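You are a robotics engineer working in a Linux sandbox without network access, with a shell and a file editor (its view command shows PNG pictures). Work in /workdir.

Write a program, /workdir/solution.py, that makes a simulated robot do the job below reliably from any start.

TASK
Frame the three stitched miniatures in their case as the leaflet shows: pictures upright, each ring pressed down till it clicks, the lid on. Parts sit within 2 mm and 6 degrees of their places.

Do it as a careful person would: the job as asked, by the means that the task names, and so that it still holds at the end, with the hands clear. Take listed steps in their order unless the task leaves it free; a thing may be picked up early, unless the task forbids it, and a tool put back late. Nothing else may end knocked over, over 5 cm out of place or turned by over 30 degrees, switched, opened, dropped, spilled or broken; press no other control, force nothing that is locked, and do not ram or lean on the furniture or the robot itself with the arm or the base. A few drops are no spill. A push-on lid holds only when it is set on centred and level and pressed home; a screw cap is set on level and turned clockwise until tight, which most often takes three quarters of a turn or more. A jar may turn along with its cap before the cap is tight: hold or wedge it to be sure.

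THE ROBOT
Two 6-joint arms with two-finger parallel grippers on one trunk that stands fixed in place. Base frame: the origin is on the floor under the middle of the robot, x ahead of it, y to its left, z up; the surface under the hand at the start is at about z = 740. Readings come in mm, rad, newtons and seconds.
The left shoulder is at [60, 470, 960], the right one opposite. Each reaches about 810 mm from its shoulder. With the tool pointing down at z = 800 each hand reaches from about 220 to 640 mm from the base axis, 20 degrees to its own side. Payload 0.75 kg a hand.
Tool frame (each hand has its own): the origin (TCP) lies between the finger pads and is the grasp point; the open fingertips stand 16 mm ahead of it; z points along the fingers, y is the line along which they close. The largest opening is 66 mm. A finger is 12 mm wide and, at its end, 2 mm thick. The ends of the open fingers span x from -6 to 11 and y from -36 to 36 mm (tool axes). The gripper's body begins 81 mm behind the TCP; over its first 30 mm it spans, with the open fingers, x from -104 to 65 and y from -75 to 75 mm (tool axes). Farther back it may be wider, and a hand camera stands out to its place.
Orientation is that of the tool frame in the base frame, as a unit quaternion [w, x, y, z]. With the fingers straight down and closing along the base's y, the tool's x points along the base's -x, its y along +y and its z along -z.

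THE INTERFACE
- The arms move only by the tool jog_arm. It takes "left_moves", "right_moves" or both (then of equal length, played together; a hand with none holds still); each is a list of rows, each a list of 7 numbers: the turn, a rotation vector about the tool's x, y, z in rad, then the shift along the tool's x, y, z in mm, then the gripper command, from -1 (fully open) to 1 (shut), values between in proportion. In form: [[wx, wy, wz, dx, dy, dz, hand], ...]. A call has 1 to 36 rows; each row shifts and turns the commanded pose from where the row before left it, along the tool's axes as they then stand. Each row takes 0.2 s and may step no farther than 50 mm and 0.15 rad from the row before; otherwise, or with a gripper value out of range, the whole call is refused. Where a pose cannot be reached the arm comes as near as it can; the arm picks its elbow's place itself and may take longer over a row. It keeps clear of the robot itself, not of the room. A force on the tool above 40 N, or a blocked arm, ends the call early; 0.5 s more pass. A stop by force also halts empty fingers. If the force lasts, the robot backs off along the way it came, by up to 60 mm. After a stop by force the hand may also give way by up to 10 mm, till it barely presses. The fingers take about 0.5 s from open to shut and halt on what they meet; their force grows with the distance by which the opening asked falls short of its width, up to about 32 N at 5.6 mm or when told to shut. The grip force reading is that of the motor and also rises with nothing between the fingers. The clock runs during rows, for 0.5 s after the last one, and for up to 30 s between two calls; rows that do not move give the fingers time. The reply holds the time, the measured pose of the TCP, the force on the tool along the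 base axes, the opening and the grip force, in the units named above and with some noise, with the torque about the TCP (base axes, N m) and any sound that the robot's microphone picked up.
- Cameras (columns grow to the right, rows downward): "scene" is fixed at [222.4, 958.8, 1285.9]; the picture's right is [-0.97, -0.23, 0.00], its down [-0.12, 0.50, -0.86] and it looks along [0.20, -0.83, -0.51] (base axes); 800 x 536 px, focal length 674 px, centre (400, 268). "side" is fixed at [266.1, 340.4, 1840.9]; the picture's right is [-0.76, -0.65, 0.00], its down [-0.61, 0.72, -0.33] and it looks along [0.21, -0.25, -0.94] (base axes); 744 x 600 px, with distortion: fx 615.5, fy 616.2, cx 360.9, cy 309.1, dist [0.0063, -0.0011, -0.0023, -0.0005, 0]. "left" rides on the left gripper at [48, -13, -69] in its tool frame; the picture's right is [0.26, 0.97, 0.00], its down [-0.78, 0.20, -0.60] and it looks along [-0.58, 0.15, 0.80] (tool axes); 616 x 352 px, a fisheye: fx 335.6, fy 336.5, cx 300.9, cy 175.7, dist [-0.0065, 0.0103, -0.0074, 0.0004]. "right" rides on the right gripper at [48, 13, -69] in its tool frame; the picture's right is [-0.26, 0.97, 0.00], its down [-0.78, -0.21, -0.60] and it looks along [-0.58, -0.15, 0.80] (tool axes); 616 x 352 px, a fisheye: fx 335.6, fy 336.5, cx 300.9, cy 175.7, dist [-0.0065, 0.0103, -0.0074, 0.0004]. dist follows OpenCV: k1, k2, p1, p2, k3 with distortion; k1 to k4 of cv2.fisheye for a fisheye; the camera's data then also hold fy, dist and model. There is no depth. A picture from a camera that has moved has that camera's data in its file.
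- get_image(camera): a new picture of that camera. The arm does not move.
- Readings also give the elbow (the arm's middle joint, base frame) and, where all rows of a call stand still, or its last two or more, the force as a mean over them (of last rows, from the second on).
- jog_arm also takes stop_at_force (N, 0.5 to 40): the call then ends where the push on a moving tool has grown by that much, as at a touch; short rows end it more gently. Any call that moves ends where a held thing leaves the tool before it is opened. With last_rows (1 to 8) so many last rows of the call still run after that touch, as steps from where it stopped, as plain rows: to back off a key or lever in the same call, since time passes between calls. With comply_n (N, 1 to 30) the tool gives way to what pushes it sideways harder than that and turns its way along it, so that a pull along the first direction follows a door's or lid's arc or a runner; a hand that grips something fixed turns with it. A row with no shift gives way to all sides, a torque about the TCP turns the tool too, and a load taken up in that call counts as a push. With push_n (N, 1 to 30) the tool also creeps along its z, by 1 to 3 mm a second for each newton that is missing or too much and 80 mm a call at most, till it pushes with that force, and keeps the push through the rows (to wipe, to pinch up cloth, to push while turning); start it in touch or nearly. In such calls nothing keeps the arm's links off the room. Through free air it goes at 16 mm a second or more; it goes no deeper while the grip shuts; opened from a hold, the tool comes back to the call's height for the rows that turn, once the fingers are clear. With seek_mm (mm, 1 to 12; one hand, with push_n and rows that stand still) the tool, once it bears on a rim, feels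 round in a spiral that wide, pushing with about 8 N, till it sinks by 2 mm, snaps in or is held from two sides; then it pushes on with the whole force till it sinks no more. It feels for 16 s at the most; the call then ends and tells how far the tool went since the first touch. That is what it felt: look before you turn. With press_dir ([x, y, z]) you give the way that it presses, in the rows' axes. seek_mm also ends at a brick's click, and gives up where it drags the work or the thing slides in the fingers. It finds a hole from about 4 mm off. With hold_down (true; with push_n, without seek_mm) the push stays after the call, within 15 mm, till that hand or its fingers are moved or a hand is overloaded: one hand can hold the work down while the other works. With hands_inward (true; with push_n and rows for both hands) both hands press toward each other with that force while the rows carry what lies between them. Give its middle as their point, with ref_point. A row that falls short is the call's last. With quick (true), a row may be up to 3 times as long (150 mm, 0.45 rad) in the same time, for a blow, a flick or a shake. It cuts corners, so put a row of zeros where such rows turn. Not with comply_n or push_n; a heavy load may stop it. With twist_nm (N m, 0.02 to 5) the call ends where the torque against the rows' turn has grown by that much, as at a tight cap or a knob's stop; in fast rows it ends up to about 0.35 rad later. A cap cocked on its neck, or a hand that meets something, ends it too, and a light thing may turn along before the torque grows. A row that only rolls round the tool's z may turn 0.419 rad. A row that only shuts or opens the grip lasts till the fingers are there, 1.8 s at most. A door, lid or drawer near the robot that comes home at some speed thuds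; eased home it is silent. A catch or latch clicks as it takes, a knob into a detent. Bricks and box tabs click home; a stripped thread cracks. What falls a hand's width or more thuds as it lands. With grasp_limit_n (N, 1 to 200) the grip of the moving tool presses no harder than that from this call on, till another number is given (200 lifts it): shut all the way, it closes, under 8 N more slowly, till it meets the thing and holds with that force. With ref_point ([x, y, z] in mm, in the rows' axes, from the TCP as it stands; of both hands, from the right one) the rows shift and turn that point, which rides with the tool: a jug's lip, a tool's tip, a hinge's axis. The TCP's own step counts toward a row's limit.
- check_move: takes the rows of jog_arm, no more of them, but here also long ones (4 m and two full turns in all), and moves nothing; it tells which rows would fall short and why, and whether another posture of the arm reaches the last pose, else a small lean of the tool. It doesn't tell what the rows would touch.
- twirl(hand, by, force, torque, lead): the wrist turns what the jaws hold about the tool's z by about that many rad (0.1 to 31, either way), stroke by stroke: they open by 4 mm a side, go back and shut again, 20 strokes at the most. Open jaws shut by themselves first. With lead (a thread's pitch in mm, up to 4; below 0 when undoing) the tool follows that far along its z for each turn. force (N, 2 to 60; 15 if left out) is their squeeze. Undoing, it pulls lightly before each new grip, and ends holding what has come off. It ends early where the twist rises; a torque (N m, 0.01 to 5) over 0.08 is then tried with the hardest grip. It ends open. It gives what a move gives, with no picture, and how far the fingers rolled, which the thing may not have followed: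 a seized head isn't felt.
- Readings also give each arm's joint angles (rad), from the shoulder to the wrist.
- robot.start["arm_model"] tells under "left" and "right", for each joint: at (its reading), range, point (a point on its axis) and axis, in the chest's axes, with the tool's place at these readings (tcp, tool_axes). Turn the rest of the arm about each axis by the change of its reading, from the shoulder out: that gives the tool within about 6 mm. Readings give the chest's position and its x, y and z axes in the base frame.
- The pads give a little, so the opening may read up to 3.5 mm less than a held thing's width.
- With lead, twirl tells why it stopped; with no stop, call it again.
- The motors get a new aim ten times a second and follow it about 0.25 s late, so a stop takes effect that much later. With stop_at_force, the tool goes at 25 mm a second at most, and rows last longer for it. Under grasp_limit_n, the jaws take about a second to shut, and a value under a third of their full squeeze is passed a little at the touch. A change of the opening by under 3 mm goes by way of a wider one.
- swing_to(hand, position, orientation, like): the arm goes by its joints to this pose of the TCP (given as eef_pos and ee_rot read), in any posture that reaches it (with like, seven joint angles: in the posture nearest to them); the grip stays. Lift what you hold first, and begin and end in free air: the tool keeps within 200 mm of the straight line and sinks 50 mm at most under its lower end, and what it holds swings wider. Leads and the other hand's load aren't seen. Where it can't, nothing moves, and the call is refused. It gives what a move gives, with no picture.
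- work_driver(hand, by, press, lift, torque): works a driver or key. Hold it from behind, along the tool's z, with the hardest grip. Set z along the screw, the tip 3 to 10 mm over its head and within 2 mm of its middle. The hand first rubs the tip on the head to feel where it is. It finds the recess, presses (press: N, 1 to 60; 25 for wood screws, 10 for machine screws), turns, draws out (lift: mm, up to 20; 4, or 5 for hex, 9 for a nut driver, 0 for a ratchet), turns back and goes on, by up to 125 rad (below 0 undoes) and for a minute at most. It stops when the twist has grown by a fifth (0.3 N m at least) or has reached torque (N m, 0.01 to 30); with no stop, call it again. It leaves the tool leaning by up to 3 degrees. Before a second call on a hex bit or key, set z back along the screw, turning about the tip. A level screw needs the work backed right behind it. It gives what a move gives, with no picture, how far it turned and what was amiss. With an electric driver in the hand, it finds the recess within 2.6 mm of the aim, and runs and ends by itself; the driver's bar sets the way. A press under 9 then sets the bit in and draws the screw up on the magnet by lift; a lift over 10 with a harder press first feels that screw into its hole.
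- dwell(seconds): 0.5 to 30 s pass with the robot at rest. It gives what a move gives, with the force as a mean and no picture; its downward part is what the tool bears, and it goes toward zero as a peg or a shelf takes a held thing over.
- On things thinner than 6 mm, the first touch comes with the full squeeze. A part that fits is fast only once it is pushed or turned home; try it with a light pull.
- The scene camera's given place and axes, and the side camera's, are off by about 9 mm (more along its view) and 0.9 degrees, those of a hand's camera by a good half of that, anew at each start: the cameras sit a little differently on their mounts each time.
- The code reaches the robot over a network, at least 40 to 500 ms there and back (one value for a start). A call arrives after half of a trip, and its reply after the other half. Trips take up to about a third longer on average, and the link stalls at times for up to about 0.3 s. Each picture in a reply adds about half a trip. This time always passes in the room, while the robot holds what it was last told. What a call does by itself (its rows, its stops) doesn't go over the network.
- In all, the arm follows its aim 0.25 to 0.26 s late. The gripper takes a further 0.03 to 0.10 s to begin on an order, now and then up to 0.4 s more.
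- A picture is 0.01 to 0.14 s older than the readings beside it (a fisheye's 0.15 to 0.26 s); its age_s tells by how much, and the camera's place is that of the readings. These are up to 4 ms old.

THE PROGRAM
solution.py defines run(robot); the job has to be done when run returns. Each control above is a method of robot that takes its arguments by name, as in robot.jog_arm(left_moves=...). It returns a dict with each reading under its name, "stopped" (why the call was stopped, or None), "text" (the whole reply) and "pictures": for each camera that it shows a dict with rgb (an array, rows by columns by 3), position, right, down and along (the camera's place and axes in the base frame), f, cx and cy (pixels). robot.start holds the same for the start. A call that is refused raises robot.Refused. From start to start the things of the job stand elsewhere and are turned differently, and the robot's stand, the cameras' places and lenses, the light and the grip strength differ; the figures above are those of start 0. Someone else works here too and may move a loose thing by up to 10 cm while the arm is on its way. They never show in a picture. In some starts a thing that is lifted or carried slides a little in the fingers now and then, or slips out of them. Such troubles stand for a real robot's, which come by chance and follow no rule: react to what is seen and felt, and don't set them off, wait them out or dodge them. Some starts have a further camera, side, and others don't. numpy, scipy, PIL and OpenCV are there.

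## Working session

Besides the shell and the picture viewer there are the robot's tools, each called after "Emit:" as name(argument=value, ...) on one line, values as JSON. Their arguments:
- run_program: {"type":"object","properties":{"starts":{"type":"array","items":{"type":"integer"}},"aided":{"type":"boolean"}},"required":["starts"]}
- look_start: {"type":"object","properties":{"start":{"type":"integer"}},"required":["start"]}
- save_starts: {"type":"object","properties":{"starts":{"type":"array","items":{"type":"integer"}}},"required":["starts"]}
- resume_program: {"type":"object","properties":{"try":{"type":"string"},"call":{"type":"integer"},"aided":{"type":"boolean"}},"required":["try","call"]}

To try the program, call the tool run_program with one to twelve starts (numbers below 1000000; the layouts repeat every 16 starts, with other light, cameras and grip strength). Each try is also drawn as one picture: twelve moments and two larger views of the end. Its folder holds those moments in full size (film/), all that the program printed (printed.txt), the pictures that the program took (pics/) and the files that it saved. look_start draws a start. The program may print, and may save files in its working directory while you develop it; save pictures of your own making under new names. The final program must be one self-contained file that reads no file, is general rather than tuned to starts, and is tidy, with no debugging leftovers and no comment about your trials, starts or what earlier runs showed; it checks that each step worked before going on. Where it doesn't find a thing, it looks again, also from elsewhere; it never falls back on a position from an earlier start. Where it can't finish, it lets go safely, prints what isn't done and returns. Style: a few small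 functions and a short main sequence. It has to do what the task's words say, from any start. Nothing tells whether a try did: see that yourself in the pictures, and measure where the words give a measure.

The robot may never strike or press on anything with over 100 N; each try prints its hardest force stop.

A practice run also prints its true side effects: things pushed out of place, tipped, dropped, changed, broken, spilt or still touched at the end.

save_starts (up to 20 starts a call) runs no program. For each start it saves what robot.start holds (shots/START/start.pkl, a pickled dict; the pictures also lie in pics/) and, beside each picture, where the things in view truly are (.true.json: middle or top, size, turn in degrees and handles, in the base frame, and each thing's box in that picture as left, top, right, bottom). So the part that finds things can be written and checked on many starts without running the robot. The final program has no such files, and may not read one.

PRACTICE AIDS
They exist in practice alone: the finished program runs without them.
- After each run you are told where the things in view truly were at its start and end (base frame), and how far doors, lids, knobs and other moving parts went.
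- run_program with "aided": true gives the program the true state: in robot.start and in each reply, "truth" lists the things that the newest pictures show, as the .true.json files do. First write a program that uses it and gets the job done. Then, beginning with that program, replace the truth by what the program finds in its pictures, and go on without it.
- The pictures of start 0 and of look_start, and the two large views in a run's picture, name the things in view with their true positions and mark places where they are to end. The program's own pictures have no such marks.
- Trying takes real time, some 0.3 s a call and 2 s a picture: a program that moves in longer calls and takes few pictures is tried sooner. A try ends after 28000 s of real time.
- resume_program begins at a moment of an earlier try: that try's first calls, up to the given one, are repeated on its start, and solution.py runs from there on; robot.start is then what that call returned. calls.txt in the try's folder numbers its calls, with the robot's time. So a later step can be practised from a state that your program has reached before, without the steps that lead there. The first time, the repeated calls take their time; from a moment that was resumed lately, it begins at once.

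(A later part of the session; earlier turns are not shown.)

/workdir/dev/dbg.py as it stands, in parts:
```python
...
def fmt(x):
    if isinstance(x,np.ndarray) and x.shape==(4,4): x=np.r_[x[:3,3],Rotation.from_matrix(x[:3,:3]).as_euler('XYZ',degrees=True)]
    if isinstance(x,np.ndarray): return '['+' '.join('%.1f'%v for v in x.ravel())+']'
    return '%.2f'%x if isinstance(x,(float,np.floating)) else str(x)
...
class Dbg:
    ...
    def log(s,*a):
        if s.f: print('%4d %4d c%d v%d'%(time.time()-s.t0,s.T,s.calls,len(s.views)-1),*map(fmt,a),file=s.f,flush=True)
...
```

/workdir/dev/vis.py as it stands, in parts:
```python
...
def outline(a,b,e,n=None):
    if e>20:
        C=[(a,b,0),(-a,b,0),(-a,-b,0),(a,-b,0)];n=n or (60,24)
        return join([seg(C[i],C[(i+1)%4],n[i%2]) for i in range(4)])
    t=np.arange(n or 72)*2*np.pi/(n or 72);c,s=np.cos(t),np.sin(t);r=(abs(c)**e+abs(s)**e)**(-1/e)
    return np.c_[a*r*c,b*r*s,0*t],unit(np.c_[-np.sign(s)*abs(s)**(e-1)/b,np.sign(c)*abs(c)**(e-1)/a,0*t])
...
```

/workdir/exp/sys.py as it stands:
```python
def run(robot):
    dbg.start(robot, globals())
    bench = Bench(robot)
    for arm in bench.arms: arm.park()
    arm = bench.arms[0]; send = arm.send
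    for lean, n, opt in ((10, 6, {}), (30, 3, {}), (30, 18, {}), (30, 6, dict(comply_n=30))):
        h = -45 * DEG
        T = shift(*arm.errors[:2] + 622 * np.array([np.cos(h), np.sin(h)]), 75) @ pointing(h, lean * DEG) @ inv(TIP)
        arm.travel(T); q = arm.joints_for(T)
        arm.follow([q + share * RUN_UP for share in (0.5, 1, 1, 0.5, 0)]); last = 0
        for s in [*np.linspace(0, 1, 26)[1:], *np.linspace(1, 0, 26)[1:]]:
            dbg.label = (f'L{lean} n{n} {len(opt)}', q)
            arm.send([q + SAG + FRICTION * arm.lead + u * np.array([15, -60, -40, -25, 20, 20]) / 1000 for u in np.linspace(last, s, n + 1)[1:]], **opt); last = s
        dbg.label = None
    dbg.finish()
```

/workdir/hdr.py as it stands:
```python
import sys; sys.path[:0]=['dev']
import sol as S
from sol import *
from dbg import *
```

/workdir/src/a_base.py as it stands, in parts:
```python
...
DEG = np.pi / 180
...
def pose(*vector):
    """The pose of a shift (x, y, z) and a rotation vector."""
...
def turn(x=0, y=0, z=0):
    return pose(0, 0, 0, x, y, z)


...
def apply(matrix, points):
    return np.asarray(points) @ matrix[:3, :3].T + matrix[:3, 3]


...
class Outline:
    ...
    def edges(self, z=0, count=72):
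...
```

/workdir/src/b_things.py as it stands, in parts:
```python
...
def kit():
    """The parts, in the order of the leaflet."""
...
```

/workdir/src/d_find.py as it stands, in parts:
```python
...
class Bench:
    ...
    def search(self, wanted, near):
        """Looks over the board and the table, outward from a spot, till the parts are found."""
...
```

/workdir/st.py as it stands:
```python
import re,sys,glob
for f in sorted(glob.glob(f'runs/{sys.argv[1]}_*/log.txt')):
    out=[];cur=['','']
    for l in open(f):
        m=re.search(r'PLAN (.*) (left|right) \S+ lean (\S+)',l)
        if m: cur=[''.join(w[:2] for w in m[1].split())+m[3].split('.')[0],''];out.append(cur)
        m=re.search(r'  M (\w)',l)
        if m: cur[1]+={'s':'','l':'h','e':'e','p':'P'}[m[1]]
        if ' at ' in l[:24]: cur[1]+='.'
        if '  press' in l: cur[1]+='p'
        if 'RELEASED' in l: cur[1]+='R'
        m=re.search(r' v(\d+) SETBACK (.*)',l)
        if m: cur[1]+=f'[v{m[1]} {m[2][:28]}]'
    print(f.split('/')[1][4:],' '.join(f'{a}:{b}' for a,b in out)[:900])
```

Emit:
run_program(starts=[65,66,67,70,77,78,79,36,39,21,75,69], aided=true)

```text
start 65: the program ran to its end; ended at 1340 s after 643 calls; force stops 0; side effects: none; picture: runs/025_start65/film.png
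truly, at the start (base frame, mm): oval frame back middle [414.0, 342.0, 749.0], turned -97.0 degrees; posy miniature middle [387.0, 112.0, 755.0], turned 36.0 degrees; square frame back middle [636.0, 146.0, 753.0], turned -89.0 degrees; sampler miniature middle [559.0, 156.0, 755.0], turned -161.0 degrees; round frame back middle [628.0, 239.0, 753.0], turned -23.0 degrees; moon miniature middle [486.0, 174.0, 755.0], turned -3.0 degrees; case lid middle [575.0, -345.0, 773.0], turned 81.0 degrees; oval frame ring middle [452.0, -516.0, 744.0], turned 150.0 degrees; square frame ring middle [388.0, 18.0, 753.0], turned -60.0 degrees; round frame ring middle [431.0, -352.0, 753.0], turned -161.0 degrees; miniature case middle [500.0, -70.0, 758.0], turned -90.0 degrees; teal project board middle [540.0, -70.0, 747.0], turned -90.0 degrees
truly, at the end (base frame, mm): oval frame back middle [500.0, -2.0, 768.0], turned 91.0 degrees; posy miniature middle [500.0, -2.0, 775.0], turned -91.0 degrees; square frame back middle [501.0, -136.0, 768.0], turned 0.0 degrees; sampler miniature middle [501.0, -136.0, 775.0], turned 0.0 degrees; round frame back middle [501.0, -69.0, 768.0], turned 113.0 degrees; moon miniature middle [501.0, -69.0, 775.0], turned -91.0 degrees; case lid middle [501.0, -70.0, 785.0], turned 90.0 degrees; oval frame ring middle [500.0, -2.0, 776.0], turned 89.0 degrees; square frame ring middle [501.0, -136.0, 776.0], turned 1.0 degrees; round frame ring middle [501.0, -69.0, 776.0], turned -71.0 degrees
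The three miniatures are framed and the lid is on.

start 66: the program ran to its end; ended at 974 s after 526 calls; force stops 0; side effects: none; picture: runs/025_start66/film.png
truly, at the start (base frame, mm): oval frame back middle [591.0, 75.0, 753.0], turned 127.0 degrees; posy miniature middle [584.0, -167.0, 755.0], turned 16.0 degrees; square frame back middle [382.0, -10.0, 753.0], turned -3.0 degrees; sampler miniature middle [405.0, -144.0, 755.0], turned 109.0 degrees; round frame back middle [526.0, 293.0, 749.0], turned 43.0 degrees; moon miniature middle [415.0, 155.0, 755.0], turned 68.0 degrees; case lid middle [574.0, -409.0, 773.0], turned 88.0 degrees; oval frame ring middle [430.0, -523.0, 750.0], turned -53.0 degrees; square frame ring middle [369.0, -278.0, 751.0], turned 21.0 degrees; round frame ring middle [475.0, -442.0, 753.0], turned 9.0 degrees; miniature case middle [500.0, -120.0, 758.0], turned -90.0 degrees; teal project board middle [540.0, -120.0, 747.0], turned -90.0 degrees
truly, at the end (base frame, mm): oval frame back middle [501.0, -52.0, 768.0], turned 91.0 degrees; posy miniature middle [500.0, -53.0, 775.0], turned -92.0 degrees; square frame back middle [500.0, -189.0, 768.0], turned -90.0 degrees; sampler miniature middle [500.0, -189.0, 775.0], turned 90.0 degrees; round frame back middle [500.0, -121.0, 768.0], turned -45.0 degrees; moon miniature middle [500.0, -121.0, 775.0], turned -90.0 degrees; case lid middle [501.0, -119.0, 785.0], turned 90.0 degrees; oval frame ring middle [501.0, -52.0, 776.0], turned -92.0 degrees; square frame ring middle [500.0, -189.0, 776.0], turned 180.0 degrees; round frame ring middle [500.0, -121.0, 776.0], turned 9.0 degrees; miniature case middle [500.0, -120.0, 758.0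], turned -90.0 degrees
The three miniatures are framed and the lid is on.

start 67: the program ran to its end; ended at 1048 s after 613 calls; force stops 0; side effects: none; picture: runs/025_start67/film.png
truly, at the start (base frame, mm): oval frame back middle [620.0, 123.0, 753.0], turned 34.0 degrees; posy miniature middle [595.0, 375.0, 755.0], turned -138.0 degrees; square frame back middle [629.0, 263.0, 753.0], turned 58.0 degrees; sampler miniature middle [378.0, 369.0, 755.0], turned -8.0 degrees; round frame back middle [361.0, 296.0, 750.0], turned -152.0 degrees; moon miniature middle [606.0, 514.0, 746.0], turned -44.0 degrees; case lid middle [582.0, -272.0, 773.0], turned -178.0 degrees; oval frame ring middle [374.0, -72.0, 753.0], turned 164.0 degrees; square frame ring middle [400.0, 92.0, 753.0], turned -119.0 degrees; round frame ring middle [605.0, 28.0, 753.0], turned -118.0 degrees; miniature case middle [500.0, 80.0, 758.0], turned -90.0 degrees; teal project board middle [540.0, 80.0, 747.0], turned -90.0 degrees
truly, at the end (base frame, mm): oval frame back middle [501.0, 147.0, 768.0], turned 90.0 degrees; posy miniature middle [500.0, 147.0, 775.0], turned -89.0 degrees; square frame back middle [501.0, 10.0, 768.0], turned 0.0 degrees; sampler miniature middle [501.0, 10.0, 775.0], turned -180.0 degrees; round frame back middle [501.0, 78.0, 768.0], turned -90.0 degrees; moon miniature middle [501.0, 78.0, 775.0], turned -90.0 degrees; case lid middle [502.0, 78.0, 785.0], turned 90.0 degrees; oval frame ring middle [501.0, 147.0, 776.0], turned -88.0 degrees; square frame ring middle [501.0, 10.0, 776.0], turned -90.0 degrees; round frame ring middle [501.0, 78.0, 776.0], turned -178.0 degrees
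The three miniatures are framed and the lid is on.

start 70: the program ran to its end; ended at 980 s after 537 calls; force stops 0; side effects: none; picture: runs/025_start70/film.png
truly, at the start (base frame, mm): oval frame back middle [645.0, 112.0, 753.0], turned 52.0 degrees; posy miniature middle [607.0, 188.0, 755.0], turned -94.0 degrees; square frame back middle [374.0, 149.0, 753.0], turned 177.0 degrees; sampler miniature middle [372.0, 9.0, 755.0], turned -115.0 degrees; round frame back middle [367.0, 338.0, 751.0], turned 27.0 degrees; moon miniature middle [650.0, 266.0, 755.0], turned 7.0 degrees; case lid middle [629.0, -327.0, 773.0], turned 179.0 degrees; oval frame ring middle [394.0, -413.0, 751.0], turned 124.0 degrees; square frame ring middle [393.0, -175.0, 753.0], turned 35.0 degrees; round frame ring middle [431.0, -251.0, 753.0], turned 2.0 degrees; miniature case middle [500.0, -20.0, 758.0], turned -90.0 degrees; teal project board middle [540.0, -20.0, 747.0], turned -90.0 degrees
truly, at the end (base frame, mm): oval frame back middle [502.0, 49.0, 768.0], turned 90.0 degrees; posy miniature middle [501.0, 49.0, 775.0], turned -91.0 degrees; square frame back middle [502.0, -87.0, 768.0], turned 90.0 degrees; sampler miniature middle [502.0, -87.0, 775.0], turned 90.0 degrees; round frame back middle [501.0, -18.0, 768.0], turned 45.0 degrees; moon miniature middle [502.0, -18.0, 775.0], turned -90.0 degrees; case lid middle [502.0, -18.0, 785.0], turned -90.0 degrees; oval frame ring middle [502.0, 49.0, 776.0], turned 87.0 degrees; square frame ring middle [502.0, -87.0, 776.0], turned -90.0 degrees; round frame ring middle [501.0, -18.0, 776.0], turned -87.0 degrees
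The three miniatures are framed and the lid is on.

start 77: the program ran to its end; ended at 1211 s after 579 calls; force stops 0; side effects: none; picture: runs/025_start77/film.png
truly, at the start (base frame, mm): oval frame back middle [371.0, 263.0, 752.0], turned 99.0 degrees; posy miniature middle [627.0, 50.0, 755.0], turned 6.0 degrees; square frame back middle [563.0, 262.0, 753.0], turned 159.0 degrees; sampler miniature middle [567.0, 341.0, 755.0], turned 133.0 degrees; round frame back middle [642.0, 244.0, 753.0], turned -177.0 degrees; moon miniature middle [384.0, 366.0, 755.0], turned -121.0 degrees; case lid middle [591.0, -320.0, 773.0], turned -96.0 degrees; oval frame ring middle [486.0, -387.0, 753.0], turned 88.0 degrees; square frame ring middle [363.0, -324.0, 750.0], turned -158.0 degrees; round frame ring middle [623.0, -109.0, 753.0], turned -136.0 degrees; miniature case middle [500.0, -20.0, 758.0], turned -90.0 degrees; teal project board middle [540.0, -20.0, 747.0], turned -90.0 degrees
truly, at the end (base frame, mm): oval frame back middle [501.0, 49.0, 768.0], turned -89.0 degrees; posy miniature middle [500.0, 49.0, 775.0], turned -88.0 degrees; square frame back middle [501.0, -88.0, 768.0], turned 0.0 degrees; sampler miniature middle [501.0, -88.0, 775.0], turned 0.0 degrees; round frame back middle [501.0, -18.0, 768.0], turned -180.0 degrees; moon miniature middle [501.0, -18.0, 775.0], turned -89.0 degrees; case lid middle [502.0, -18.0, 785.0], turned -90.0 degrees; oval frame ring middle [501.0, 49.0, 776.0], turned -88.0 degrees; square frame ring middle [501.0, -88.0, 776.0], turned -90.0 degrees; round frame ring middle [501.0, -18.0, 776.0], turned -106.0 degrees
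The three miniatures are framed and the lid is on.

start 78: the program ran to its end; ended at 1025 s after 630 calls; force stops 0; side effects: none; picture: runs/025_start78/film.png
truly, at the start (base frame, mm): oval frame back middle [663.0, -187.0, 753.0], turned -91.0 degrees; posy miniature middle [601.0, -233.0, 755.0], turned -178.0 degrees; square frame back middle [633.0, 313.0, 744.0], turned -83.0 degrees; sampler miniature middle [398.0, 165.0, 755.0], turned -60.0 degrees; round frame back middle [368.0, 248.0, 751.0], turned -61.0 degrees; moon miniature middle [649.0, 47.0, 755.0], turned -13.0 degrees; case lid middle [388.0, -104.0, 773.0], turned 91.0 degrees; oval frame ring middle [393.0, -289.0, 753.0], turned -173.0 degrees; square frame ring middle [666.0, -320.0, 753.0], turned 105.0 degrees; round frame ring middle [419.0, -524.0, 750.0], turned 32.0 degrees; miniature case middle [500.0, -120.0, 758.0], turned -90.0 degrees; teal project board middle [540.0, -120.0, 747.0], turned -90.0 degrees
truly, at the end (base frame, mm): oval frame back middle [500.0, -52.0, 768.0], turned -88.0 degrees; posy miniature middle [500.0, -53.0, 775.0], turned -90.0 degrees; square frame back middle [501.0, -188.0, 768.0], turned 90.0 degrees; sampler miniature middle [501.0, -188.0, 775.0], turned -90.0 degrees; round frame back middle [501.0, -120.0, 768.0], turned -116.0 degrees; moon miniature middle [501.0, -120.0, 775.0], turned -91.0 degrees; case lid middle [501.0, -120.0, 785.0], turned -90.0 degrees; oval frame ring middle [500.0, -52.0, 776.0], turned 89.0 degrees; square frame ring middle [501.0, -188.0, 776.0], turned 180.0 degrees; round frame ring middle [501.0, -120.0, 776.0], turned 157.0 degrees
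The three miniatures are framed and the lid is on.

start 79: the program ran to its end; ended at 1147 s after 656 calls; force stops 0; side effects: none; picture: runs/025_start79/film.png
truly, at the start (base frame, mm): oval frame back middle [649.0, 151.0, 753.0], turned -64.0 degrees; posy miniature middle [411.0, 382.0, 746.0], turned 32.0 degrees; square frame back middle [594.0, 302.0, 753.0], turned 168.0 degrees; sampler miniature middle [503.0, 101.0, 755.0], turned 179.0 degrees; round frame back middle [426.0, 92.0, 753.0], turned -80.0 degrees; moon miniature middle [582.0, 63.0, 755.0], turned 1.0 degrees; case lid middle [583.0, -396.0, 773.0], turned -85.0 degrees; oval frame ring middle [432.0, -251.0, 753.0], turned -116.0 degrees; square frame ring middle [360.0, -134.0, 750.0], turned 127.0 degrees; round frame ring middle [669.0, -115.0, 753.0], turned -148.0 degrees; miniature case middle [500.0, -70.0, 758.0], turned -90.0 degrees; teal project board middle [540.0, -70.0, 747.0], turned -90.0 degrees
truly, at the end (base frame, mm): oval frame back middle [501.0, -2.0, 768.0], turned -90.0 degrees; posy miniature middle [501.0, -3.0, 775.0], turned -88.0 degrees; square frame back middle [501.0, -138.0, 768.0], turned 0.0 degrees; sampler miniature middle [501.0, -139.0, 775.0], turned 90.0 degrees; round frame back middle [501.0, -70.0, 768.0], turned -171.0 degrees; moon miniature middle [501.0, -70.0, 775.0], turned -90.0 degrees; case lid middle [501.0, -69.0, 785.0], turned -90.0 degrees; oval frame ring middle [501.0, -2.0, 776.0], turned 94.0 degrees; square frame ring middle [501.0, -138.0, 776.0], turned 0.0 degrees; round frame ring middle [501.0, -70.0, 776.0], turned -88.0 degrees
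The three miniatures are framed and the lid is on.

start 36: the program ran to its end; ended at 1016 s after 564 calls; force stops 0; side effects: none; picture: runs/025_start36/film.png
truly, at the start (base frame, mm): oval frame back middle [381.0, 276.0, 753.0], turned 123.0 degrees; posy miniature middle [617.0, 325.0, 755.0], turned 88.0 degrees; square frame back middle [408.0, 107.0, 753.0], turned 26.0 degrees; sampler miniature middle [613.0, 222.0, 755.0], turned 27.0 degrees; round frame back middle [594.0, 139.0, 753.0], turned 29.0 degrees; moon miniature middle [526.0, 333.0, 755.0], turned -110.0 degrees; case lid middle [597.0, -199.0, 773.0], turned 151.0 degrees; oval frame ring middle [397.0, -235.0, 753.0], turned -109.0 degrees; square frame ring middle [373.0, -112.0, 753.0], turned -153.0 degrees; round frame ring middle [384.0, -315.0, 753.0], turned 2.0 degrees; miniature case middle [500.0, 30.0, 758.0], turned -90.0 degrees; teal project board middle [540.0, 30.0, 747.0], turned -90.0 degrees
truly, at the end (base frame, mm): oval frame back middle [500.0, 100.0, 768.0], turned -88.0 degrees; posy miniature middle [500.0, 100.0, 775.0], turned -87.0 degrees; square frame back middle [502.0, -36.0, 768.0], turned 90.0 degrees; sampler miniature middle [502.0, -36.0, 775.0], turned 0.0 degrees; round frame back middle [501.0, 32.0, 768.0], turned 24.0 degrees; moon miniature middle [502.0, 32.0, 775.0], turned -90.0 degrees; case lid middle [501.0, 32.0, 785.0], turned 90.0 degrees; oval frame ring middle [500.0, 100.0, 776.0], turned -88.0 degrees; square frame ring middle [502.0, -36.0, 776.0], turned 90.0 degrees; round frame ring middle [501.0, 32.0, 776.0], turned -88.0 degrees
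The three miniatures are framed and the lid is on.

start 39: the program ran to its end; ended at 981 s after 561 calls; force stops 0; side effects: none; picture: runs/025_start39/film.png
truly, at the start (base frame, mm): oval frame back middle [389.0, 382.0, 750.0], turned -58.0 degrees; posy miniature middle [391.0, 158.0, 755.0], turned 97.0 degrees; square frame back middle [363.0, 297.0, 750.0], turned 178.0 degrees; sampler miniature middle [621.0, 120.0, 755.0], turned -30.0 degrees; round frame back middle [635.0, 348.0, 753.0], turned 70.0 degrees; moon miniature middle [570.0, 453.0, 746.0], turned 41.0 degrees; case lid middle [626.0, -117.0, 773.0], turned -77.0 degrees; oval frame ring middle [388.0, -52.0, 753.0], turned -136.0 degrees; square frame ring middle [492.0, -404.0, 753.0], turned -15.0 degrees; round frame ring middle [500.0, -289.0, 753.0], turned 20.0 degrees; miniature case middle [500.0, -20.0, 758.0], turned -90.0 degrees; teal project board middle [540.0, -20.0, 747.0], turned -90.0 degrees
truly, at the end (base frame, mm): oval frame back middle [501.0, 49.0, 768.0], turned 90.0 degrees; posy miniature middle [501.0, 50.0, 775.0], turned -89.0 degrees; square frame back middle [501.0, -87.0, 768.0], turned 90.0 degrees; sampler miniature middle [501.0, -87.0, 775.0], turned 180.0 degrees; round frame back middle [501.0, -19.0, 768.0], turned 9.0 degrees; moon miniature middle [501.0, -19.0, 775.0], turned -91.0 degrees; case lid middle [501.0, -19.0, 785.0], turned -90.0 degrees; oval frame ring middle [501.0, 49.0, 776.0], turned -88.0 degrees; square frame ring middle [501.0, -87.0, 776.0], turned -90.0 degrees; round frame ring middle [501.0, -19.0, 776.0], turned 110.0 degrees
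The three miniatures are framed and the lid is on.

start 21: the program ran to its end; ended at 1244 s after 731 calls; force stops 0; side effects: none; picture: runs/025_start21/film.png
truly, at the start (base frame, mm): oval frame back middle [373.0, 312.0, 752.0], turned 174.0 degrees; posy miniature middle [591.0, 10.0, 755.0], turned -144.0 degrees; square frame back middle [631.0, 354.0, 753.0], turned -14.0 degrees; sampler miniature middle [649.0, 280.0, 755.0], turned -104.0 degrees; round frame back middle [473.0, 299.0, 753.0], turned 143.0 degrees; moon miniature middle [538.0, 429.0, 753.0], turned 116.0 degrees; case lid middle [570.0, -225.0, 773.0], turned -90.0 degrees; oval frame ring middle [666.0, -126.0, 753.0], turned -105.0 degrees; square frame ring middle [371.0, -50.0, 752.0], turned 149.0 degrees; round frame ring middle [464.0, -379.0, 749.0], turned 30.0 degrees; miniature case middle [500.0, 30.0, 758.0], turned -90.0 degrees; teal project board middle [540.0, 30.0, 747.0], turned -90.0 degrees
truly, at the end (base frame, mm): oval frame back middle [502.0, 98.0, 768.0], turned -89.0 degrees; posy miniature middle [501.0, 98.0, 775.0], turned -91.0 degrees; square frame back middle [502.0, -37.0, 768.0], turned -90.0 degrees; sampler miniature middle [502.0, -37.0, 775.0], turned -90.0 degrees; round frame back middle [501.0, 31.0, 768.0], turned 144.0 degrees; moon miniature middle [501.0, 31.0, 775.0], turned -89.0 degrees; case lid middle [502.0, 31.0, 785.0], turned -90.0 degrees; oval frame ring middle [502.0, 98.0, 776.0], turned 86.0 degrees; square frame ring middle [502.0, -37.0, 776.0], turned 90.0 degrees; round frame ring middle [501.0, 31.0, 776.0], turned 150.0 degrees
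The three miniatures are framed and the lid is on.

start 75: the program ran to its end; ended at 1217 s after 606 calls; force stops 0; side effects: none; picture: runs/025_start75/film.png
truly, at the start (base frame, mm): oval frame back middle [672.0, 297.0, 744.0], turned -168.0 degrees; posy miniature middle [701.0, -134.0, 755.0], turned 157.0 degrees; square frame back middle [545.0, 231.0, 751.0], turned 141.0 degrees; sampler miniature middle [463.0, -127.0, 755.0], turned -128.0 degrees; round frame back middle [431.0, 102.0, 753.0], turned 61.0 degrees; moon miniature middle [671.0, 173.0, 755.0], turned -18.0 degrees; case lid middle [561.0, -388.0, 773.0], turned -20.0 degrees; oval frame ring middle [598.0, -518.0, 753.0], turned 94.0 degrees; square frame ring middle [411.0, -48.0, 750.0], turned 170.0 degrees; round frame ring middle [401.0, -618.0, 744.0], turned -151.0 degrees; miniature case middle [550.0, -170.0, 758.0], turned -90.0 degrees; teal project board middle [590.0, -170.0, 747.0], turned -90.0 degrees
truly, at the end (base frame, mm): oval frame back middle [551.0, -101.0, 768.0], turned 89.0 degrees; posy miniature middle [552.0, -101.0, 775.0], turned -92.0 degrees; square frame back middle [550.0, -237.0, 768.0], turned 90.0 degrees; sampler miniature middle [550.0, -238.0, 775.0], turned -180.0 degrees; round frame back middle [551.0, -169.0, 768.0], turned 30.0 degrees; moon miniature middle [551.0, -169.0, 775.0], turned -89.0 degrees; case lid middle [551.0, -169.0, 785.0], turned -90.0 degrees; oval frame ring middle [551.0, -101.0, 776.0], turned 88.0 degrees; square frame ring middle [551.0, -237.0, 776.0], turned 90.0 degrees; round frame ring middle [551.0, -169.0, 776.0], turned -151.0 degrees; miniature case middle [551.0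, -169.0, 758.0], turned -90.0 degrees
The three miniatures are framed and the lid is on.

start 69: the program ran to its end; ended at 1061 s after 644 calls; force stops 0; side effects: none; picture: runs/025_start69/film.png
truly, at the start (base frame, mm): oval frame back middle [373.0, 312.0, 752.0], turned 174.0 degrees; posy miniature middle [591.0, 10.0, 755.0], turned -144.0 degrees; square frame back middle [631.0, 354.0, 753.0], turned -14.0 degrees; sampler miniature middle [649.0, 280.0, 755.0], turned -103.0 degrees; round frame back middle [473.0, 299.0, 753.0], turned 143.0 degrees; moon miniature middle [538.0, 429.0, 753.0], turned 116.0 degrees; case lid middle [570.0, -225.0, 773.0], turned -90.0 degrees; oval frame ring middle [666.0, -126.0, 753.0], turned -105.0 degrees; square frame ring middle [371.0, -50.0, 752.0], turned 149.0 degrees; round frame ring middle [464.0, -379.0, 749.0], turned 30.0 degrees; miniature case middle [500.0, 30.0, 758.0], turned -90.0 degrees; teal project board middle [540.0, 30.0, 747.0], turned -90.0 degrees
truly, at the end (base frame, mm): oval frame back middle [501.0, 99.0, 768.0], turned -90.0 degrees; posy miniature middle [501.0, 99.0, 775.0], turned -91.0 degrees; square frame back middle [501.0, -36.0, 768.0], turned -90.0 degrees; sampler miniature middle [502.0, -36.0, 775.0], turned -90.0 degrees; round frame back middle [501.0, 31.0, 768.0], turned -157.0 degrees; moon miniature middle [502.0, 31.0, 775.0], turned -90.0 degrees; case lid middle [502.0, 32.0, 785.0], turned -90.0 degrees; oval frame ring middle [501.0, 99.0, 776.0], turned 87.0 degrees; square frame ring middle [501.0, -36.0, 776.0], turned 90.0 degrees; round frame ring middle [501.0, 31.0, 776.0], turned -180.0 degrees
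The three miniatures are framed and the lid is on.
```

```bash
cd /workdir && rm -rf src_v5 && cp -r src src_v5 && python3 st.py 025; cat > t.py <<'E'
import re,glob,numpy as np
for d in sorted(glob.glob('runs/025_*')):
    o='';n=''
    for l in open(d+'/log.txt'):
        if 'PLAN' in l:
            n=re.search(r'PLAN (.*) (left|right)',l)[1]
            if n=='oval ring': o=re.search(r'(left|right).*lean \S+',l)[0]
        V=[np.array(x.split(),float) for x in re.findall(r'\[([-\d. ]*?)\]',l)]
        w=lambda a:(a+90)%180-90
        if n=='oval ring' and ' M ' in l: o+=' %s%.1f/%d'%(l.split(' M ')[1][0],V[0][5],w(V[-1][4]))
        if 'RELEASED lid' in l: lid=V[0][:2],V[-1]
    print(d[9:],o,'| lid',*lid)
E
python3 t.py
```

```text
start21 ovba15:.[v40 stopped in row 5 (left hand)]RR ovba10:.hePRRR ovba10:.heeePR roba20:.hheeeeeheeePRRR roba20:.hePRRR roba20:.heeeePR sqba10:. sqba25:.heeeePR po40:.hePR mo20:.heePR sa15:. sa25:.hhePR ovri35:. ovri10:.hhepPR rori30:.heepPR sqri25:.hepPRRRRR li30:.hheeppppppppppPR
start36 ovba10:.heeePR roba20:.hhheeeePR sqba35:..heePR po-5:.hhheePR mo20:.heePR sa20:.. sa25:.hePR ovri0:. ovri10:.heppPR rori30:.heepppPR sqri25:.hheeppPRRRRRR li35:.hhheepppppppppPR
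start39 ovba20:.hheeePR roba30:.hheeeeePR sqba10:.. sqba10:.hePR po20:.hheePR mo30:.hheeeeehheeeePR sa30:. sa10:..hePR ovri20:.heeppPR rori20:.heeppPR sqri10:.hepPRRRRR li30:.hepppppPR
start65 ovba30:[v34 it is not where it should be] ovba30:.hhheePR roba15:. roba15:.hhePR sqba35:. sqba5:...heeeePR po30:.hheePR mo0:. mo15:.hhePR sa10:. sa5:.hePR ovri35:.hheeppPRRR ovri35:.hheePR rori15:.heepPR sqri10:.hepPRRRRR li15:.heepppppppPR
start66 ovba30:. ovba25:[v39 it is not where it should be] ovba25:.heeePR roba0:. roba10:.heeePR sqba5:.heePR po15:. po25:.hePR mo5:. mo10:.hhePR sa0:.hePR ovri25:.hhepPR rori10:.heepPR sqri5:.hepPRRRRR li10:.hepppppPR
start67 ovba30:.heeePR roba15:.hheeeeeheeeeeheeeee[v70 it does not go in] roba15:.hePR sqba30:.heeeePR po0:.hhheeeePR mo15:.heePR sa30:.hheePR ovri15:.heepPR rori40:...hheppPR sqri30:.hhheppPRRRRR li0:. li15:.heepppppPR
start69 ovba15:.hhePR roba20:.heeePR sqba10:. sqba25:.hheeeeePR po40:.hheeeeePR mo20:.hhheeePRRR mo20:.heePR sa15:. sa25:.heePR ovri35:.. ovri10:...heepppPR rori30:.hepPR sqri25:.heepppPRRRRR li30:.hhheeppppppPR
start70 ovba35:.hhePR roba30:[v46 it is not where it should be] roba30:.heeeePR sqba5:. sqba15:.hePR po25:.hheePR mo35:.hheePR sa15:.heePR ovri0:. ovri25:.hepPR rori25:.hheeppPR sqri15:.hepPRRRRR li25:.heepppppppPR
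start75 ovba25:.[v36 stopped in row 17 (left hand] ovba0:.[v42 stopped in row 12 (left hand] ovba25:.heePR roba0:. roba10:.hePR sqba0:.[v77 stopped in row 10 (left hand] sqba0:. sqba10:.hePR po52:. po20:.hePRRR mo35:. mo10:.hePR sa0:.hhheeePR ovri20:.heeppPR rori10:.heepPR sqri0:.hhepPRRRRR li10:.heppppppppPR
start77 ovba25:.hheePR roba30:.hhePR sqba0:. sqba15:.heePR po46:. po25:.hheePR mo30:.hheePR sa0:. sa15:.hhePR ovri0:. ovri25:.heepppPR rori30:.heppPR sqri15:.hepPRRRRR li25:.hheeppppppPR
start78 ovba35:..hePR roba5:. roba10:.heePR sqba15:. sqba-5:..hheeeePR po25:.hhheeeePR mo49:. mo10:.hheeePR sa0:. sa10:.heePR ovri25:.hheepPR rori10:.heepPRRRR rori10:.hheePR sqri20:.heppPRRRR ovri25:.heeeePRRR li10:.hepppppPR
start79 ovba40:.hhePR roba0:. roba15:.heeeePR sqba5:.. sqba-5:.hhhePR po30:.hhheeePR mo30:. mo15:.hhhePR sa10:. sa-5:.hePR ovri35:.hhheepPR rori43:...hhhepPR sqri-5:.hePRRRRRRRR li20:.heppppppPR
start21 left 0.53 lean 10.00 s1.2/-2 l0.2/-3 l-0.4/-4 e-1.6/-4 p-1.5/-4 | lid [-0.4 -0.3] [ 1.   0.  11.9  0.   0. ]
start36 left 0.52 lean 10.00 s0.3/3 l-0.0/3 e0.1/3 p-1.4/2 | lid [0.9 0.6] [   0.     1.    11.9    0.  -180. ]
start39 left 1.39 lean 20.00 s-1.1/2 l0.8/3 e1.5/3 e-0.2/2 p-0.9/2 | lid [0.6 0.6] [ 0.   0.  11.9  0.   0. ]
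start65 right 2.52 lean 35.00 s-0.4/-1 l0.1/0 l0.2/0 e0.1/0 e-0.4/-1 p-0.4/-1 | lid [-0.4  0.4] [   0.    -1.    11.9    0.  -180. ]
start66 right 1.32 lean 25.00 s-0.0/-3 l-0.6/-4 l0.3/-3 e0.2/-3 p0.9/-3 | lid [-0.6 -0.5] [   1.     1.    11.9    0.  -180. ]
start67 left 0.73 lean 15.00 s0.6/3 l0.2/2 e-0.1/2 e-0.5/2 p-1.1/2 | lid [-0.6  0.8] [   1.    -1.    11.9    0.  -180. ]
start69 left 0.48 lean 10.00 s0.9/-3 l0.2/-4 e-1.1/-4 e-0.4/-3 p0.4/-3 | lid [-0.6 -0.4] [ 1.   1.  11.9  0.   0. ]
start70 left 1.48 lean 25.00 s-0.4/-3 l0.2/-3 e-0.3/-3 p1.4/-3 | lid [-0.8 -0.8] [ 1.   1.  11.9  0.   0. ]
start75 right 1.20 lean 20.00 s0.0/-2 l-0.0/-2 e-0.1/-2 e0.0/-3 p0.8/-2 | lid [0.9 0.1] [ 0.   0.  11.9  0.   0. ]
start77 left 1.41 lean 25.00 s0.7/4 l1.1/3 e1.6/3 e-1.1/1 p-1.1/2 | lid [-0.8 -0.6] [ 1.   1.  11.9  0.   0. ]
start78 right 1.58 lean 25.00 s-0.1/-1 l0.1/-1 e-0.0/-1 e-0.0/-1 e0.1/-1 e0.1/-1 p0.1/-1 | lid [-0.3  0.7] [ 1.   0.  11.9  0.   0. ]
start79 right 3.08 lean 35.00 s-1.1/3 l0.7/4 l-0.5/3 l-0.7/4 e-1.1/3 e0.3/4 p1.2/4 | lid [0.4 0.6] [ 0.   1.  11.9  0.   0. ]
```

```bash
cd /workdir && grep -h "NOTE" runs/025_*/log.txt | grep -v snap | cut -c1-220; grep -v " gap " runs/025_start21/log.txt | awk '/PLAN square back/{exit} 1' | grep " M \|SETB\|PLAN\|held\|RELEA\|FLAT\|NOTE" | sed 's/case [^T]*TRUE/T/' | cut -c16-150; grep -v " gap " runs/025_start67/log.txt | awk '/PLAN round back/{n++} n==1' | grep " M \|SETB\|PLAN\|held\|RELEA\|FLAT\|NOTE" | sed 's/case [^T]*TRUE/T/' | cut -c16-150
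```

```text
 467  258 c122 v40 NOTE stopped in row 5 (left hand): the held thing left the tool; the commanded pose is now the measured one
 440  237 c97 v36 NOTE stopped in row 17 (left hand): the held thing left the tool; the commanded pose is now the measured one
 489  281 c117 v42 NOTE stopped in row 12 (left hand): the held thing left the tool; the commanded pose is now the measured one
 785  533 c237 v77 NOTE stopped in row 10 (left hand): the held thing left the tool; the commanded pose is now the measured one
35 PLAN oval back left 0.39 lean 15.00 [0.0 68.0 15.0 -0.0 0.0 180.0]
v39 held 0.73 [0.1 1.6 0.2 0.0 -0.3 -0.4] 56.20
v40   M seat 0.77 [-4.8 2.3 10.2 0.2 0.4 1.2] p3.6 F [-4.7 2.5 2.6] T[-5.0 71.0 26.4 1.0 -2.0]
v40 NOTE stopped in row 5 (left hand): the held thing left the tool; the commanded pose is now the measured one
v40 SETBACK stopped in row 5 (left hand): the held thing left the tool; the commanded pose is now the measured one
v43 RELEASED oval back 0.84 [1.2 1.9 4.7 6.0 -1.1 -4.0] hi 7.23 TRUE[0.0 66.0 18.4 8.0 -1.0]
v44 RELEASED oval back 0.88 [0.3 1.8 4.1 8.2 -1.3 -2.5] hi 7.58 TRUE[0.0 66.0 18.4 8.0 -1.0]
v44 PLAN oval back left 0.30 lean 10.00 [0.0 68.0 15.0 -0.0 0.0 180.0]
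v48 held 0.84 [0.1 -0.1 0.8 -0.1 0.2 1.2] 56.20
v49   M seat 0.77 [-1.1 -0.8 13.6 -0.0 0.4 -0.1] p2.7 F [-9.0 7.1 1.3] T[-1.0 67.0 29.4 2.0 -3.0]
v50   M line_up 0.79 [0.7 -0.8 8.2 -0.5 -0.2 -0.1] p2.7 F [1.0 -0.9 2.9] T[1.0 67.0 24.4 1.0 -3.0]
v51   M enter 0.78 [-0.9 0.1 3.0 0.2 0.2 0.2] p2.6 F [-3.3 2.8 4.5] T[-1.0 68.0 18.4 2.0 -3.0]
v52   M press 0.78 [-0.8 -0.1 3.0 0.4 0.3 0.3] p2.6 F [-7.7 4.8 7.8] T[-1.0 68.0 18.4 2.0 -3.0]
v53 RELEASED oval back 0.84 [0.4 0.3 1.5 -1.4 -2.1 0.6] hi 2.72 TRUE[0.0 68.0 17.4 4.0 -3.0]
v55 RELEASED oval back 0.82 [0.3 0.5 1.4 -0.3 -3.5 -0.1] hi 3.18 TRUE[0.0 68.0 17.4 4.0 -3.0]
v56 RELEASED oval back 0.83 [0.4 -0.2 2.2 -2.0 -1.4 0.9] hi 3.29 TRUE[0.0 68.0 17.4 4.0 -3.0]
v56 PLAN oval back left 0.33 lean 10.00 [0.0 68.0 15.0 -0.0 0.0 180.0]
v60 held 0.77 [0.5 0.2 0.5 2.0 -0.1 1.6] 46.60
v61   M seat 0.80 [0.1 0.5 13.7 0.4 0.3 0.0] p2.2 F [8.8 -9.7 -2.7] T[0.0 68.0 29.4 1.0 1.0]
v62   M line_up 0.82 [1.6 -1.6 9.0 -0.2 -0.1 -0.2] p2.2 F [1.1 -1.1 2.9] T[2.0 66.0 24.4 0.0 1.0]
v63   M enter 0.83 [1.0 -0.4 3.9 0.2 -0.7 -0.2] p2.2 F [0.1 0.0 4.0] T[1.0 67.0 19.4 1.0 1.0]
v64   M enter 0.82 [0.3 0.6 1.5 1.0 -4.5 -1.9] p3.0 F [-2.8 4.3 6.3] T[0.0 69.0 17.4 4.0 0.0]
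v65   M enter 0.82 [0.0 0.2 1.3 1.0 -4.3 -0.7] p3.2 F [-5.8 7.1 4.2] T[0.0 69.0 17.4 3.0 2.0]
v66   M press 0.82 [0.5 -0.6 1.2 0.7 -3.8 -0.5] p3.0 F [-7.2 7.5 6.3] T[0.0 68.0 17.4 3.0 2.0]
v67 RELEASED oval back 0.87 [-0.3 -0.0 -0.1 -0.6 0.3 1.1] hi 0.25 TRUE[1.0 68.0 15.4 0.0 2.0]
v67    FLAT 0.86 169.00 [-0.2 0.0 0.0 -0.0 0.0 1.9]
v68 PLAN round back left 0.84 lean 20.00 [0.0 0.0 15.0 -0.0 0.0 30.0]
v72 held 0.79 [-0.0 -1.0 1.8 -0.6 2.3 0.1] 53.00
v73   M seat 0.79 [-6.2 3.3 10.1 0.4 0.9 -0.1] p1.0 F [-6.9 6.3 1.6] T[-5.0 3.0 25.4 1.0 -97.0]
v74   M line_up 0.81 [0.8 -1.6 7.1 -0.3 -0.5 -0.1] p1.0 F [0.5 0.0 2.7] T[1.0 -2.0 22.4 1.0 -97.0]
v75   M line_up 0.81 [0.3 -1.1 7.3 -0.3 -0.4 0.3] p1.0 F [-1.7 1.8 1.7] T[1.0 -2.0 22.4 0.0 -97.0]
v76   M enter 0.81 [-0.2 -1.3 4.3 -0.1 -0.3 0.2] p1.0 F [-1.8 3.9 5.4] T[0.0 -1.0 19.4 0.0 -97.0]
v77   M enter 0.81 [0.1 -1.7 4.3 -0.0 -0.1 0.0] p1.0 F [-6.6 6.1 4.7] T[1.0 -2.0 19.4 0.0 -97.0]
v78   M enter 0.81 [-0.1 -1.6 4.3 -0.1 -0.0 0.1] p0.8 F [5.7 -6.3 7.0] T[1.0 -2.0 19.4 0.0 -97.0]
v79   M enter 0.81 [-1.1 0.5 4.3 -0.1 0.1 -0.0] p0.9 F [-3.9 3.1 5.6] T[0.0 0.0 19.4 0.0 -97.0]
v80   M enter 0.82 [-0.5 0.6 3.4 0.1 0.1 -0.2] p0.7 F [-2.5 1.6 5.7] T[0.0 0.0 18.4 0.0 -97.0]
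v81   M line_up 0.81 [1.3 -1.1 7.7 -0.4 -0.3 -0.2] p0.8 F [-2.7 2.8 1.2] T[1.0 -1.0 22.4 0.0 -97.0]
v82   M enter 0.82 [0.2 -0.5 4.2 -0.4 -0.2 -0.1] p0.8 F [-3.5 3.0 4.9] T[0.0 -1.0 19.4 0.0 -97.0]
v83   M enter 0.85 [0.5 -1.0 3.2 -4.2 -3.8 -0.2] p0.9 F [-0.3 -0.6 6.6] T[0.0 -1.0 18.4 6.0 -97.0]
v84   M enter 0.85 [0.2 -0.3 3.1 -4.2 -3.5 0.3] p0.9 F [0.4 -0.6 5.6] T[0.0 -1.0 18.4 5.0 -97.0]
v85   M press 0.85 [0.2 -0.3 3.2 -4.3 -3.5 0.3] p0.9 F [0.3 0.4 8.5] T[0.0 -1.0 18.4 6.0 -97.0]
v86 RELEASED round back 0.89 [-0.1 -1.6 2.9 -6.7 0.1 -0.5] hi 6.04 TRUE[0.0 -1.0 18.4 6.0 -96.0]
v88 RELEASED round back 0.88 [-0.2 -0.9 3.6 -5.9 0.9 0.2] hi 6.39 TRUE[0.0 -1.0 18.4 6.0 -96.0]
v89 RELEASED round back 0.89 [0.0 -1.4 3.3 -6.0 0.1 0.3] hi 6.12 TRUE[0.0 -1.0 18.4 6.0 -96.0]
v89 PLAN round back left 0.87 lean 20.00 [0.0 0.0 15.0 -0.0 0.0 30.0]
v93 held 0.83 [-0.1 -0.7 1.4 -1.2 2.4 0.4] 52.80
v94   M seat 0.79 [-2.8 -0.3 14.0 0.0 0.1 -0.3] p1.3 F [-7.2 8.2 1.7] T[-3.0 -1.0 29.4 0.0 -97.0]
v95   M line_up 0.81 [1.2 -1.2 8.6 -0.3 -0.3 0.1] p1.3 F [1.5 -1.4 1.8] T[1.0 -1.0 23.4 0.0 -97.0]
v96   M enter 0.84 [0.2 -0.1 3.3 -2.2 -2.4 -0.3] p1.5 F [-6.5 6.9 3.8] T[0.0 -1.0 18.4 3.0 -97.0]
v97   M press 0.84 [0.3 -0.3 2.8 -3.5 -3.9 -0.2] p1.6 F [-11.1 11.5 8.2] T[0.0 -1.0 17.4 5.0 -96.0]
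v98 RELEASED round back 0.89 [-0.1 -0.5 2.4 -4.9 -0.8 -0.3] hi 4.67 TRUE[0.0 0.0 17.4 5.0 -96.0]
v100 RELEASED round back 0.88 [-0.3 -0.1 2.7 -4.4 0.1 0.3] hi 4.75 TRUE[0.0 0.0 17.4 5.0 -96.0]
v101 RELEASED round back 0.90 [0.1 -0.5 2.5 -4.6 -0.7 -0.1] hi 4.68 TRUE[0.0 0.0 17.4 5.0 -96.0]
v101 PLAN round back left 0.90 lean 20.00 [0.0 0.0 15.0 -0.0 0.0 0.0]
v105 held 0.82 [-0.5 0.4 0.8 -0.4 1.0 -0.1] 53.00
v106   M seat 0.76 [-1.5 1.9 13.6 0.4 0.3 0.2] p2.6 F [-5.8 6.8 2.5] T[-1.0 2.0 28.4 1.0 -126.0]
v107   M line_up 0.80 [0.6 -1.0 8.0 -0.3 -0.3 0.0] p2.6 F [-1.0 1.9 1.9] T[1.0 -1.0 22.4 0.0 -126.0]
v108   M enter 0.81 [0.2 -1.0 4.3 0.1 -0.3 0.0] p2.6 F [-7.9 8.8 6.1] T[0.0 -1.0 19.4 0.0 -126.0]
v109   M enter 0.82 [0.4 -1.3 4.3 -0.4 -0.2 0.1] p2.4 F [-0.5 -0.3 5.9] T[1.0 -1.0 19.4 0.0 -126.0]
v110   M enter 0.83 [0.1 -0.8 4.1 -0.6 -0.4 -0.1] p2.5 F [4.0 -5.1 7.1] T[0.0 -1.0 19.4 1.0 -126.0]
v111   M enter 0.82 [-0.4 0.5 1.4 0.1 0.1 -0.1] p2.4 F [-0.6 -0.9 3.0] T[0.0 1.0 16.4 0.0 -126.0]
v112   M press 0.83 [-0.5 0.6 1.5 0.0 0.1 -0.2] p2.4 F [-6.4 5.8 4.3] T[0.0 1.0 16.4 0.0 -126.0]
v113 RELEASED round back 0.88 [-0.0 -0.2 -0.2 -0.3 -0.3 -0.2] hi 0.01 TRUE[0.0 0.0 15.4 0.0 -126.0]
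v113    FLAT 0.87 174.00 [-0.2 -0.1 0.0 -0.0 -0.0 -0.2]
v46 PLAN round back left 0.41 lean 15.00 [0.0 0.0 15.0 -0.0 0.0 120.0]
v50 held 0.72 [0.7 -0.1 2.2 -2.9 -1.0 -0.1] 52.90
v51   M seat 0.73 [-4.0 2.6 8.5 0.9 0.0 0.0] p0.0 F [-5.5 4.3 2.1] T[-4.0 3.0 24.4 1.0 60.0]
v52   M line_up 0.75 [0.6 -0.1 8.0 0.1 0.2 0.4] p-0.0 F [1.2 -1.0 2.2] T[1.0 0.0 22.4 0.0 60.0]
v53   M line_up 0.75 [1.6 -0.3 8.2 -0.2 -0.3 0.1] p-0.0 F [0.9 -1.3 2.2] T[1.0 -1.0 23.4 0.0 59.0]
v54   M enter 0.76 [-0.6 -0.4 4.2 0.0 0.1 -0.2] p0.0 F [-4.9 3.1 4.6] T[0.0 0.0 19.4 0.0 59.0]
v55   M enter 0.79 [0.3 -1.1 4.4 -0.2 -0.0 0.1] p-0.0 F [-6.6 5.5 5.9] T[1.0 -1.0 19.4 0.0 59.0]
v56   M enter 0.79 [0.6 -1.2 4.3 -0.3 -0.2 0.2] p-0.0 F [4.4 -5.3 7.4] T[1.0 -1.0 19.4 1.0 59.0]
v57   M enter 0.79 [-0.3 -0.7 4.3 0.2 -0.2 -0.1] p-0.0 F [-1.7 0.4 4.9] T[0.0 0.0 19.4 0.0 59.0]
v58   M enter 0.79 [0.0 -0.4 4.1 -0.1 -0.5 -0.3] p-0.0 F [-3.1 1.9 5.3] T[0.0 0.0 19.4 0.0 59.0]
v59   M line_up 0.76 [1.7 -0.5 9.4 -0.5 -0.6 0.0] p-0.0 F [1.6 -1.0 2.2] T[2.0 0.0 24.4 1.0 59.0]
v60   M enter 0.79 [0.7 0.1 4.3 -0.2 -0.3 0.1] p-0.0 F [-4.0 3.4 5.9] T[1.0 0.0 19.4 0.0 59.0]
v61   M enter 0.79 [1.0 -0.0 4.4 0.1 0.1 0.3] p-0.0 F [-0.9 1.4 7.8] T[1.0 0.0 19.4 0.0 59.0]
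v62   M enter 0.78 [0.7 -0.1 4.0 0.1 -0.4 -0.1] p-0.0 F [1.9 -1.2 8.2] T[1.0 0.0 19.4 0.0 59.0]
v63   M enter 0.77 [0.1 -0.0 4.2 0.5 -0.2 -0.2] p-0.1 F [-3.7 3.6 5.2] T[1.0 0.0 19.4 0.0 59.0]
v64   M enter 0.76 [-0.5 0.2 4.2 0.8 0.5 0.4] p0.0 F [-2.0 3.0 6.4] T[0.0 0.0 19.4 1.0 59.0]
v65   M line_up 0.77 [2.1 -1.1 9.7 -0.5 -0.5 -0.3] p-0.0 F [0.9 -0.3 2.9] T[2.0 -1.0 24.4 1.0 59.0]
v66   M enter 0.79 [1.3 -0.5 4.5 -0.2 0.0 -0.2] p-0.0 F [-7.1 7.5 6.1] T[2.0 -1.0 19.4 0.0 59.0]
v67   M enter 0.79 [1.6 -0.6 4.2 -0.1 -0.1 -0.4] p-0.1 F [3.5 -2.9 6.9] T[2.0 -1.0 19.4 0.0 59.0]
v68   M enter 0.76 [0.6 -0.4 4.1 0.1 -0.3 -0.3] p-0.2 F [4.7 -2.4 6.1] T[1.0 0.0 19.4 0.0 59.0]
v69   M enter 0.78 [0.5 -0.3 4.2 -0.1 -0.2 0.0] p-0.1 F [1.2 -1.1 6.9] T[1.0 0.0 19.4 0.0 59.0]
v70   M enter 0.77 [-1.1 0.7 4.1 0.2 0.3 -0.0] p-0.0 F [4.5 -3.3 8.0] T[-1.0 1.0 19.4 1.0 59.0]
v70 SETBACK it does not go in
```

```bash
cd /workdir && cat > t.py <<'E'
from hdr import *
import re,glob,collections
parts={p.name:p for p in kit()}
P=collections.defaultdict(list)
for d in sorted(glob.glob('runs/02[235]_*')):
    for l in open(d+'/log.txt'):
        V=[np.array(x.split(),float) for x in re.findall(r'\[([-\d. ]*?)\]',l)]
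        if 'PLAN' in l:
            n=re.search(r'PLAN (.*) (left|right)',l)[1];p=parts[n];g=V[0];m=None;lean=float(re.search(r'lean (\S+)',l)[1])
        if ' at ' in l and len(V)==2: at=V[1][2];zs=V[0][2]
        if ' held ' in l and V: hz=V[0][2]
        if 'M seat' in l: P[n].append((float(re.search(r' p(\S+) F',l)[1]),at,hz,lean))
        if 'M enter' in l: e=V[0]
        if 'M press' in l: m=V[0]
        if 'RELEASED' in l and m is not None and p.kind=='back':
            G=turn(z=g[5]*DEG);rim=p.outline.edges(0);o=[]
            for mm in (e,m):
                off=apply(inv(G)@pose(*mm[:3],*mm[3:]*DEG)@G,rim[:,:3])-rim[:,:3];high=off[:,2]>3.2
                o.append((off*np.cross(rim[:,3:],[0,0,1])).sum(1)[high].max() if high.any() else -9)
            if '025' in d and o[0]>-9 or V[-1][2]>16: print(d[5:],n,fmt(e),fmt(m),'over %.2f %.2f'%tuple(o),'IN' if V[-1][2]<16 else 'NOT')
            m=None
for n,v in P.items():
    v=np.array(v);print(n,len(v),'p',np.percentile(v[:,0],[0,10,50,90,100]),'at z',v[:,1].mean().round(2),v[:,1].std().round(2),'held z',v[:,2].mean().round(2),v[:,2].std().round(2),'corr',np.corrcoef(v.T)[2,[1,3]])
E
python3 t.py
```

```text
025_start21 oval back [-0.9 0.1 3.0 0.2 0.2 0.2] [-0.8 -0.1 3.0 0.4 0.3 0.3] over -9.00 0.63 NOT
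025_start21 oval back [0.0 0.2 1.3 1.0 -4.3 -0.7] [0.5 -0.6 1.2 0.7 -3.8 -0.5] over 0.02 -9.00 IN
025_start21 round back [0.2 -0.3 3.1 -4.2 -3.5 0.3] [0.2 -0.3 3.2 -4.3 -3.5 0.3] over 0.24 0.24 NOT
025_start21 round back [0.2 -0.1 3.3 -2.2 -2.4 -0.3] [0.3 -0.3 2.8 -3.5 -3.9 -0.2] over 0.18 0.31 NOT
025_start21 square back [-0.1 -0.5 2.2 4.2 -0.1 0.3] [-0.0 -0.5 2.2 4.2 -0.0 0.3] over -0.01 -0.03 IN
025_start65 square back [0.3 0.2 3.6 -0.8 -2.6 -0.0] [0.3 0.1 3.5 -0.8 -2.7 -0.0] over 0.35 0.30 IN
025_start66 oval back [-0.0 -0.1 3.0 -2.6 -0.9 -0.4] [-0.0 0.3 1.0 -2.9 -0.9 0.3] over 0.09 -9.00 IN
025_start77 oval back [-0.3 0.0 1.8 -0.1 3.8 0.1] [0.0 0.0 0.5 0.4 1.1 -1.1] over 0.24 -9.00 IN
025_start77 square back [-0.1 -0.1 2.3 -0.4 -3.5 0.0] [-0.1 -0.1 2.1 -0.5 -2.9 -0.2] over 0.08 0.04 IN
oval back 34 p [1.3  1.93 2.7  3.84 4.7 ] at z -0.07 0.39 held z 0.75 0.63 corr [-0.63  0.39]
round back 37 p [0.   1.22 2.8  3.5  4.  ] at z -0.03 0.36 held z 0.88 0.65 corr [-0.77 -0.17]
square back 33 p [0.9  1.32 2.8  3.28 3.7 ] at z -0.06 0.37 held z 1.03 0.58 corr [-0.45 -0.22]
posy 32 p [3.5  3.61 4.3  5.4  7.9 ] at z -0.1 0.63 held z 0.99 0.63 corr [-0.79  0.31]
moon 32 p [2.6  3.03 4.25 5.2  5.9 ] at z -0.11 0.57 held z 1.05 0.75 corr [-0.74 -0.02]
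sampler 31 p [2.2 3.2 4.4 6.2 9. ] at z 0.21 0.51 held z 0.58 0.88 corr [-0.79 -0.32]
oval ring 34 p [0.6  0.8  1.8  2.47 4.3 ] at z 0.06 0.35 held z 0.69 0.48 corr [-0.75 -0.46]
round ring 32 p [0.5  0.8  1.9  2.58 5.6 ] at z 0.05 0.42 held z 0.67 0.61 corr [-0.83  0.28]
square ring 31 p [-0.6  0.4  1.7  2.3  2.8] at z 0.01 0.41 held z 0.81 0.59 corr [-0.53 -0.34]
lid 30 p [32.1  33.37 34.45 35.42 35.9 ] at z 0.14 0.96 held z 0.66 0.91 corr [-0.89  0.05]
```

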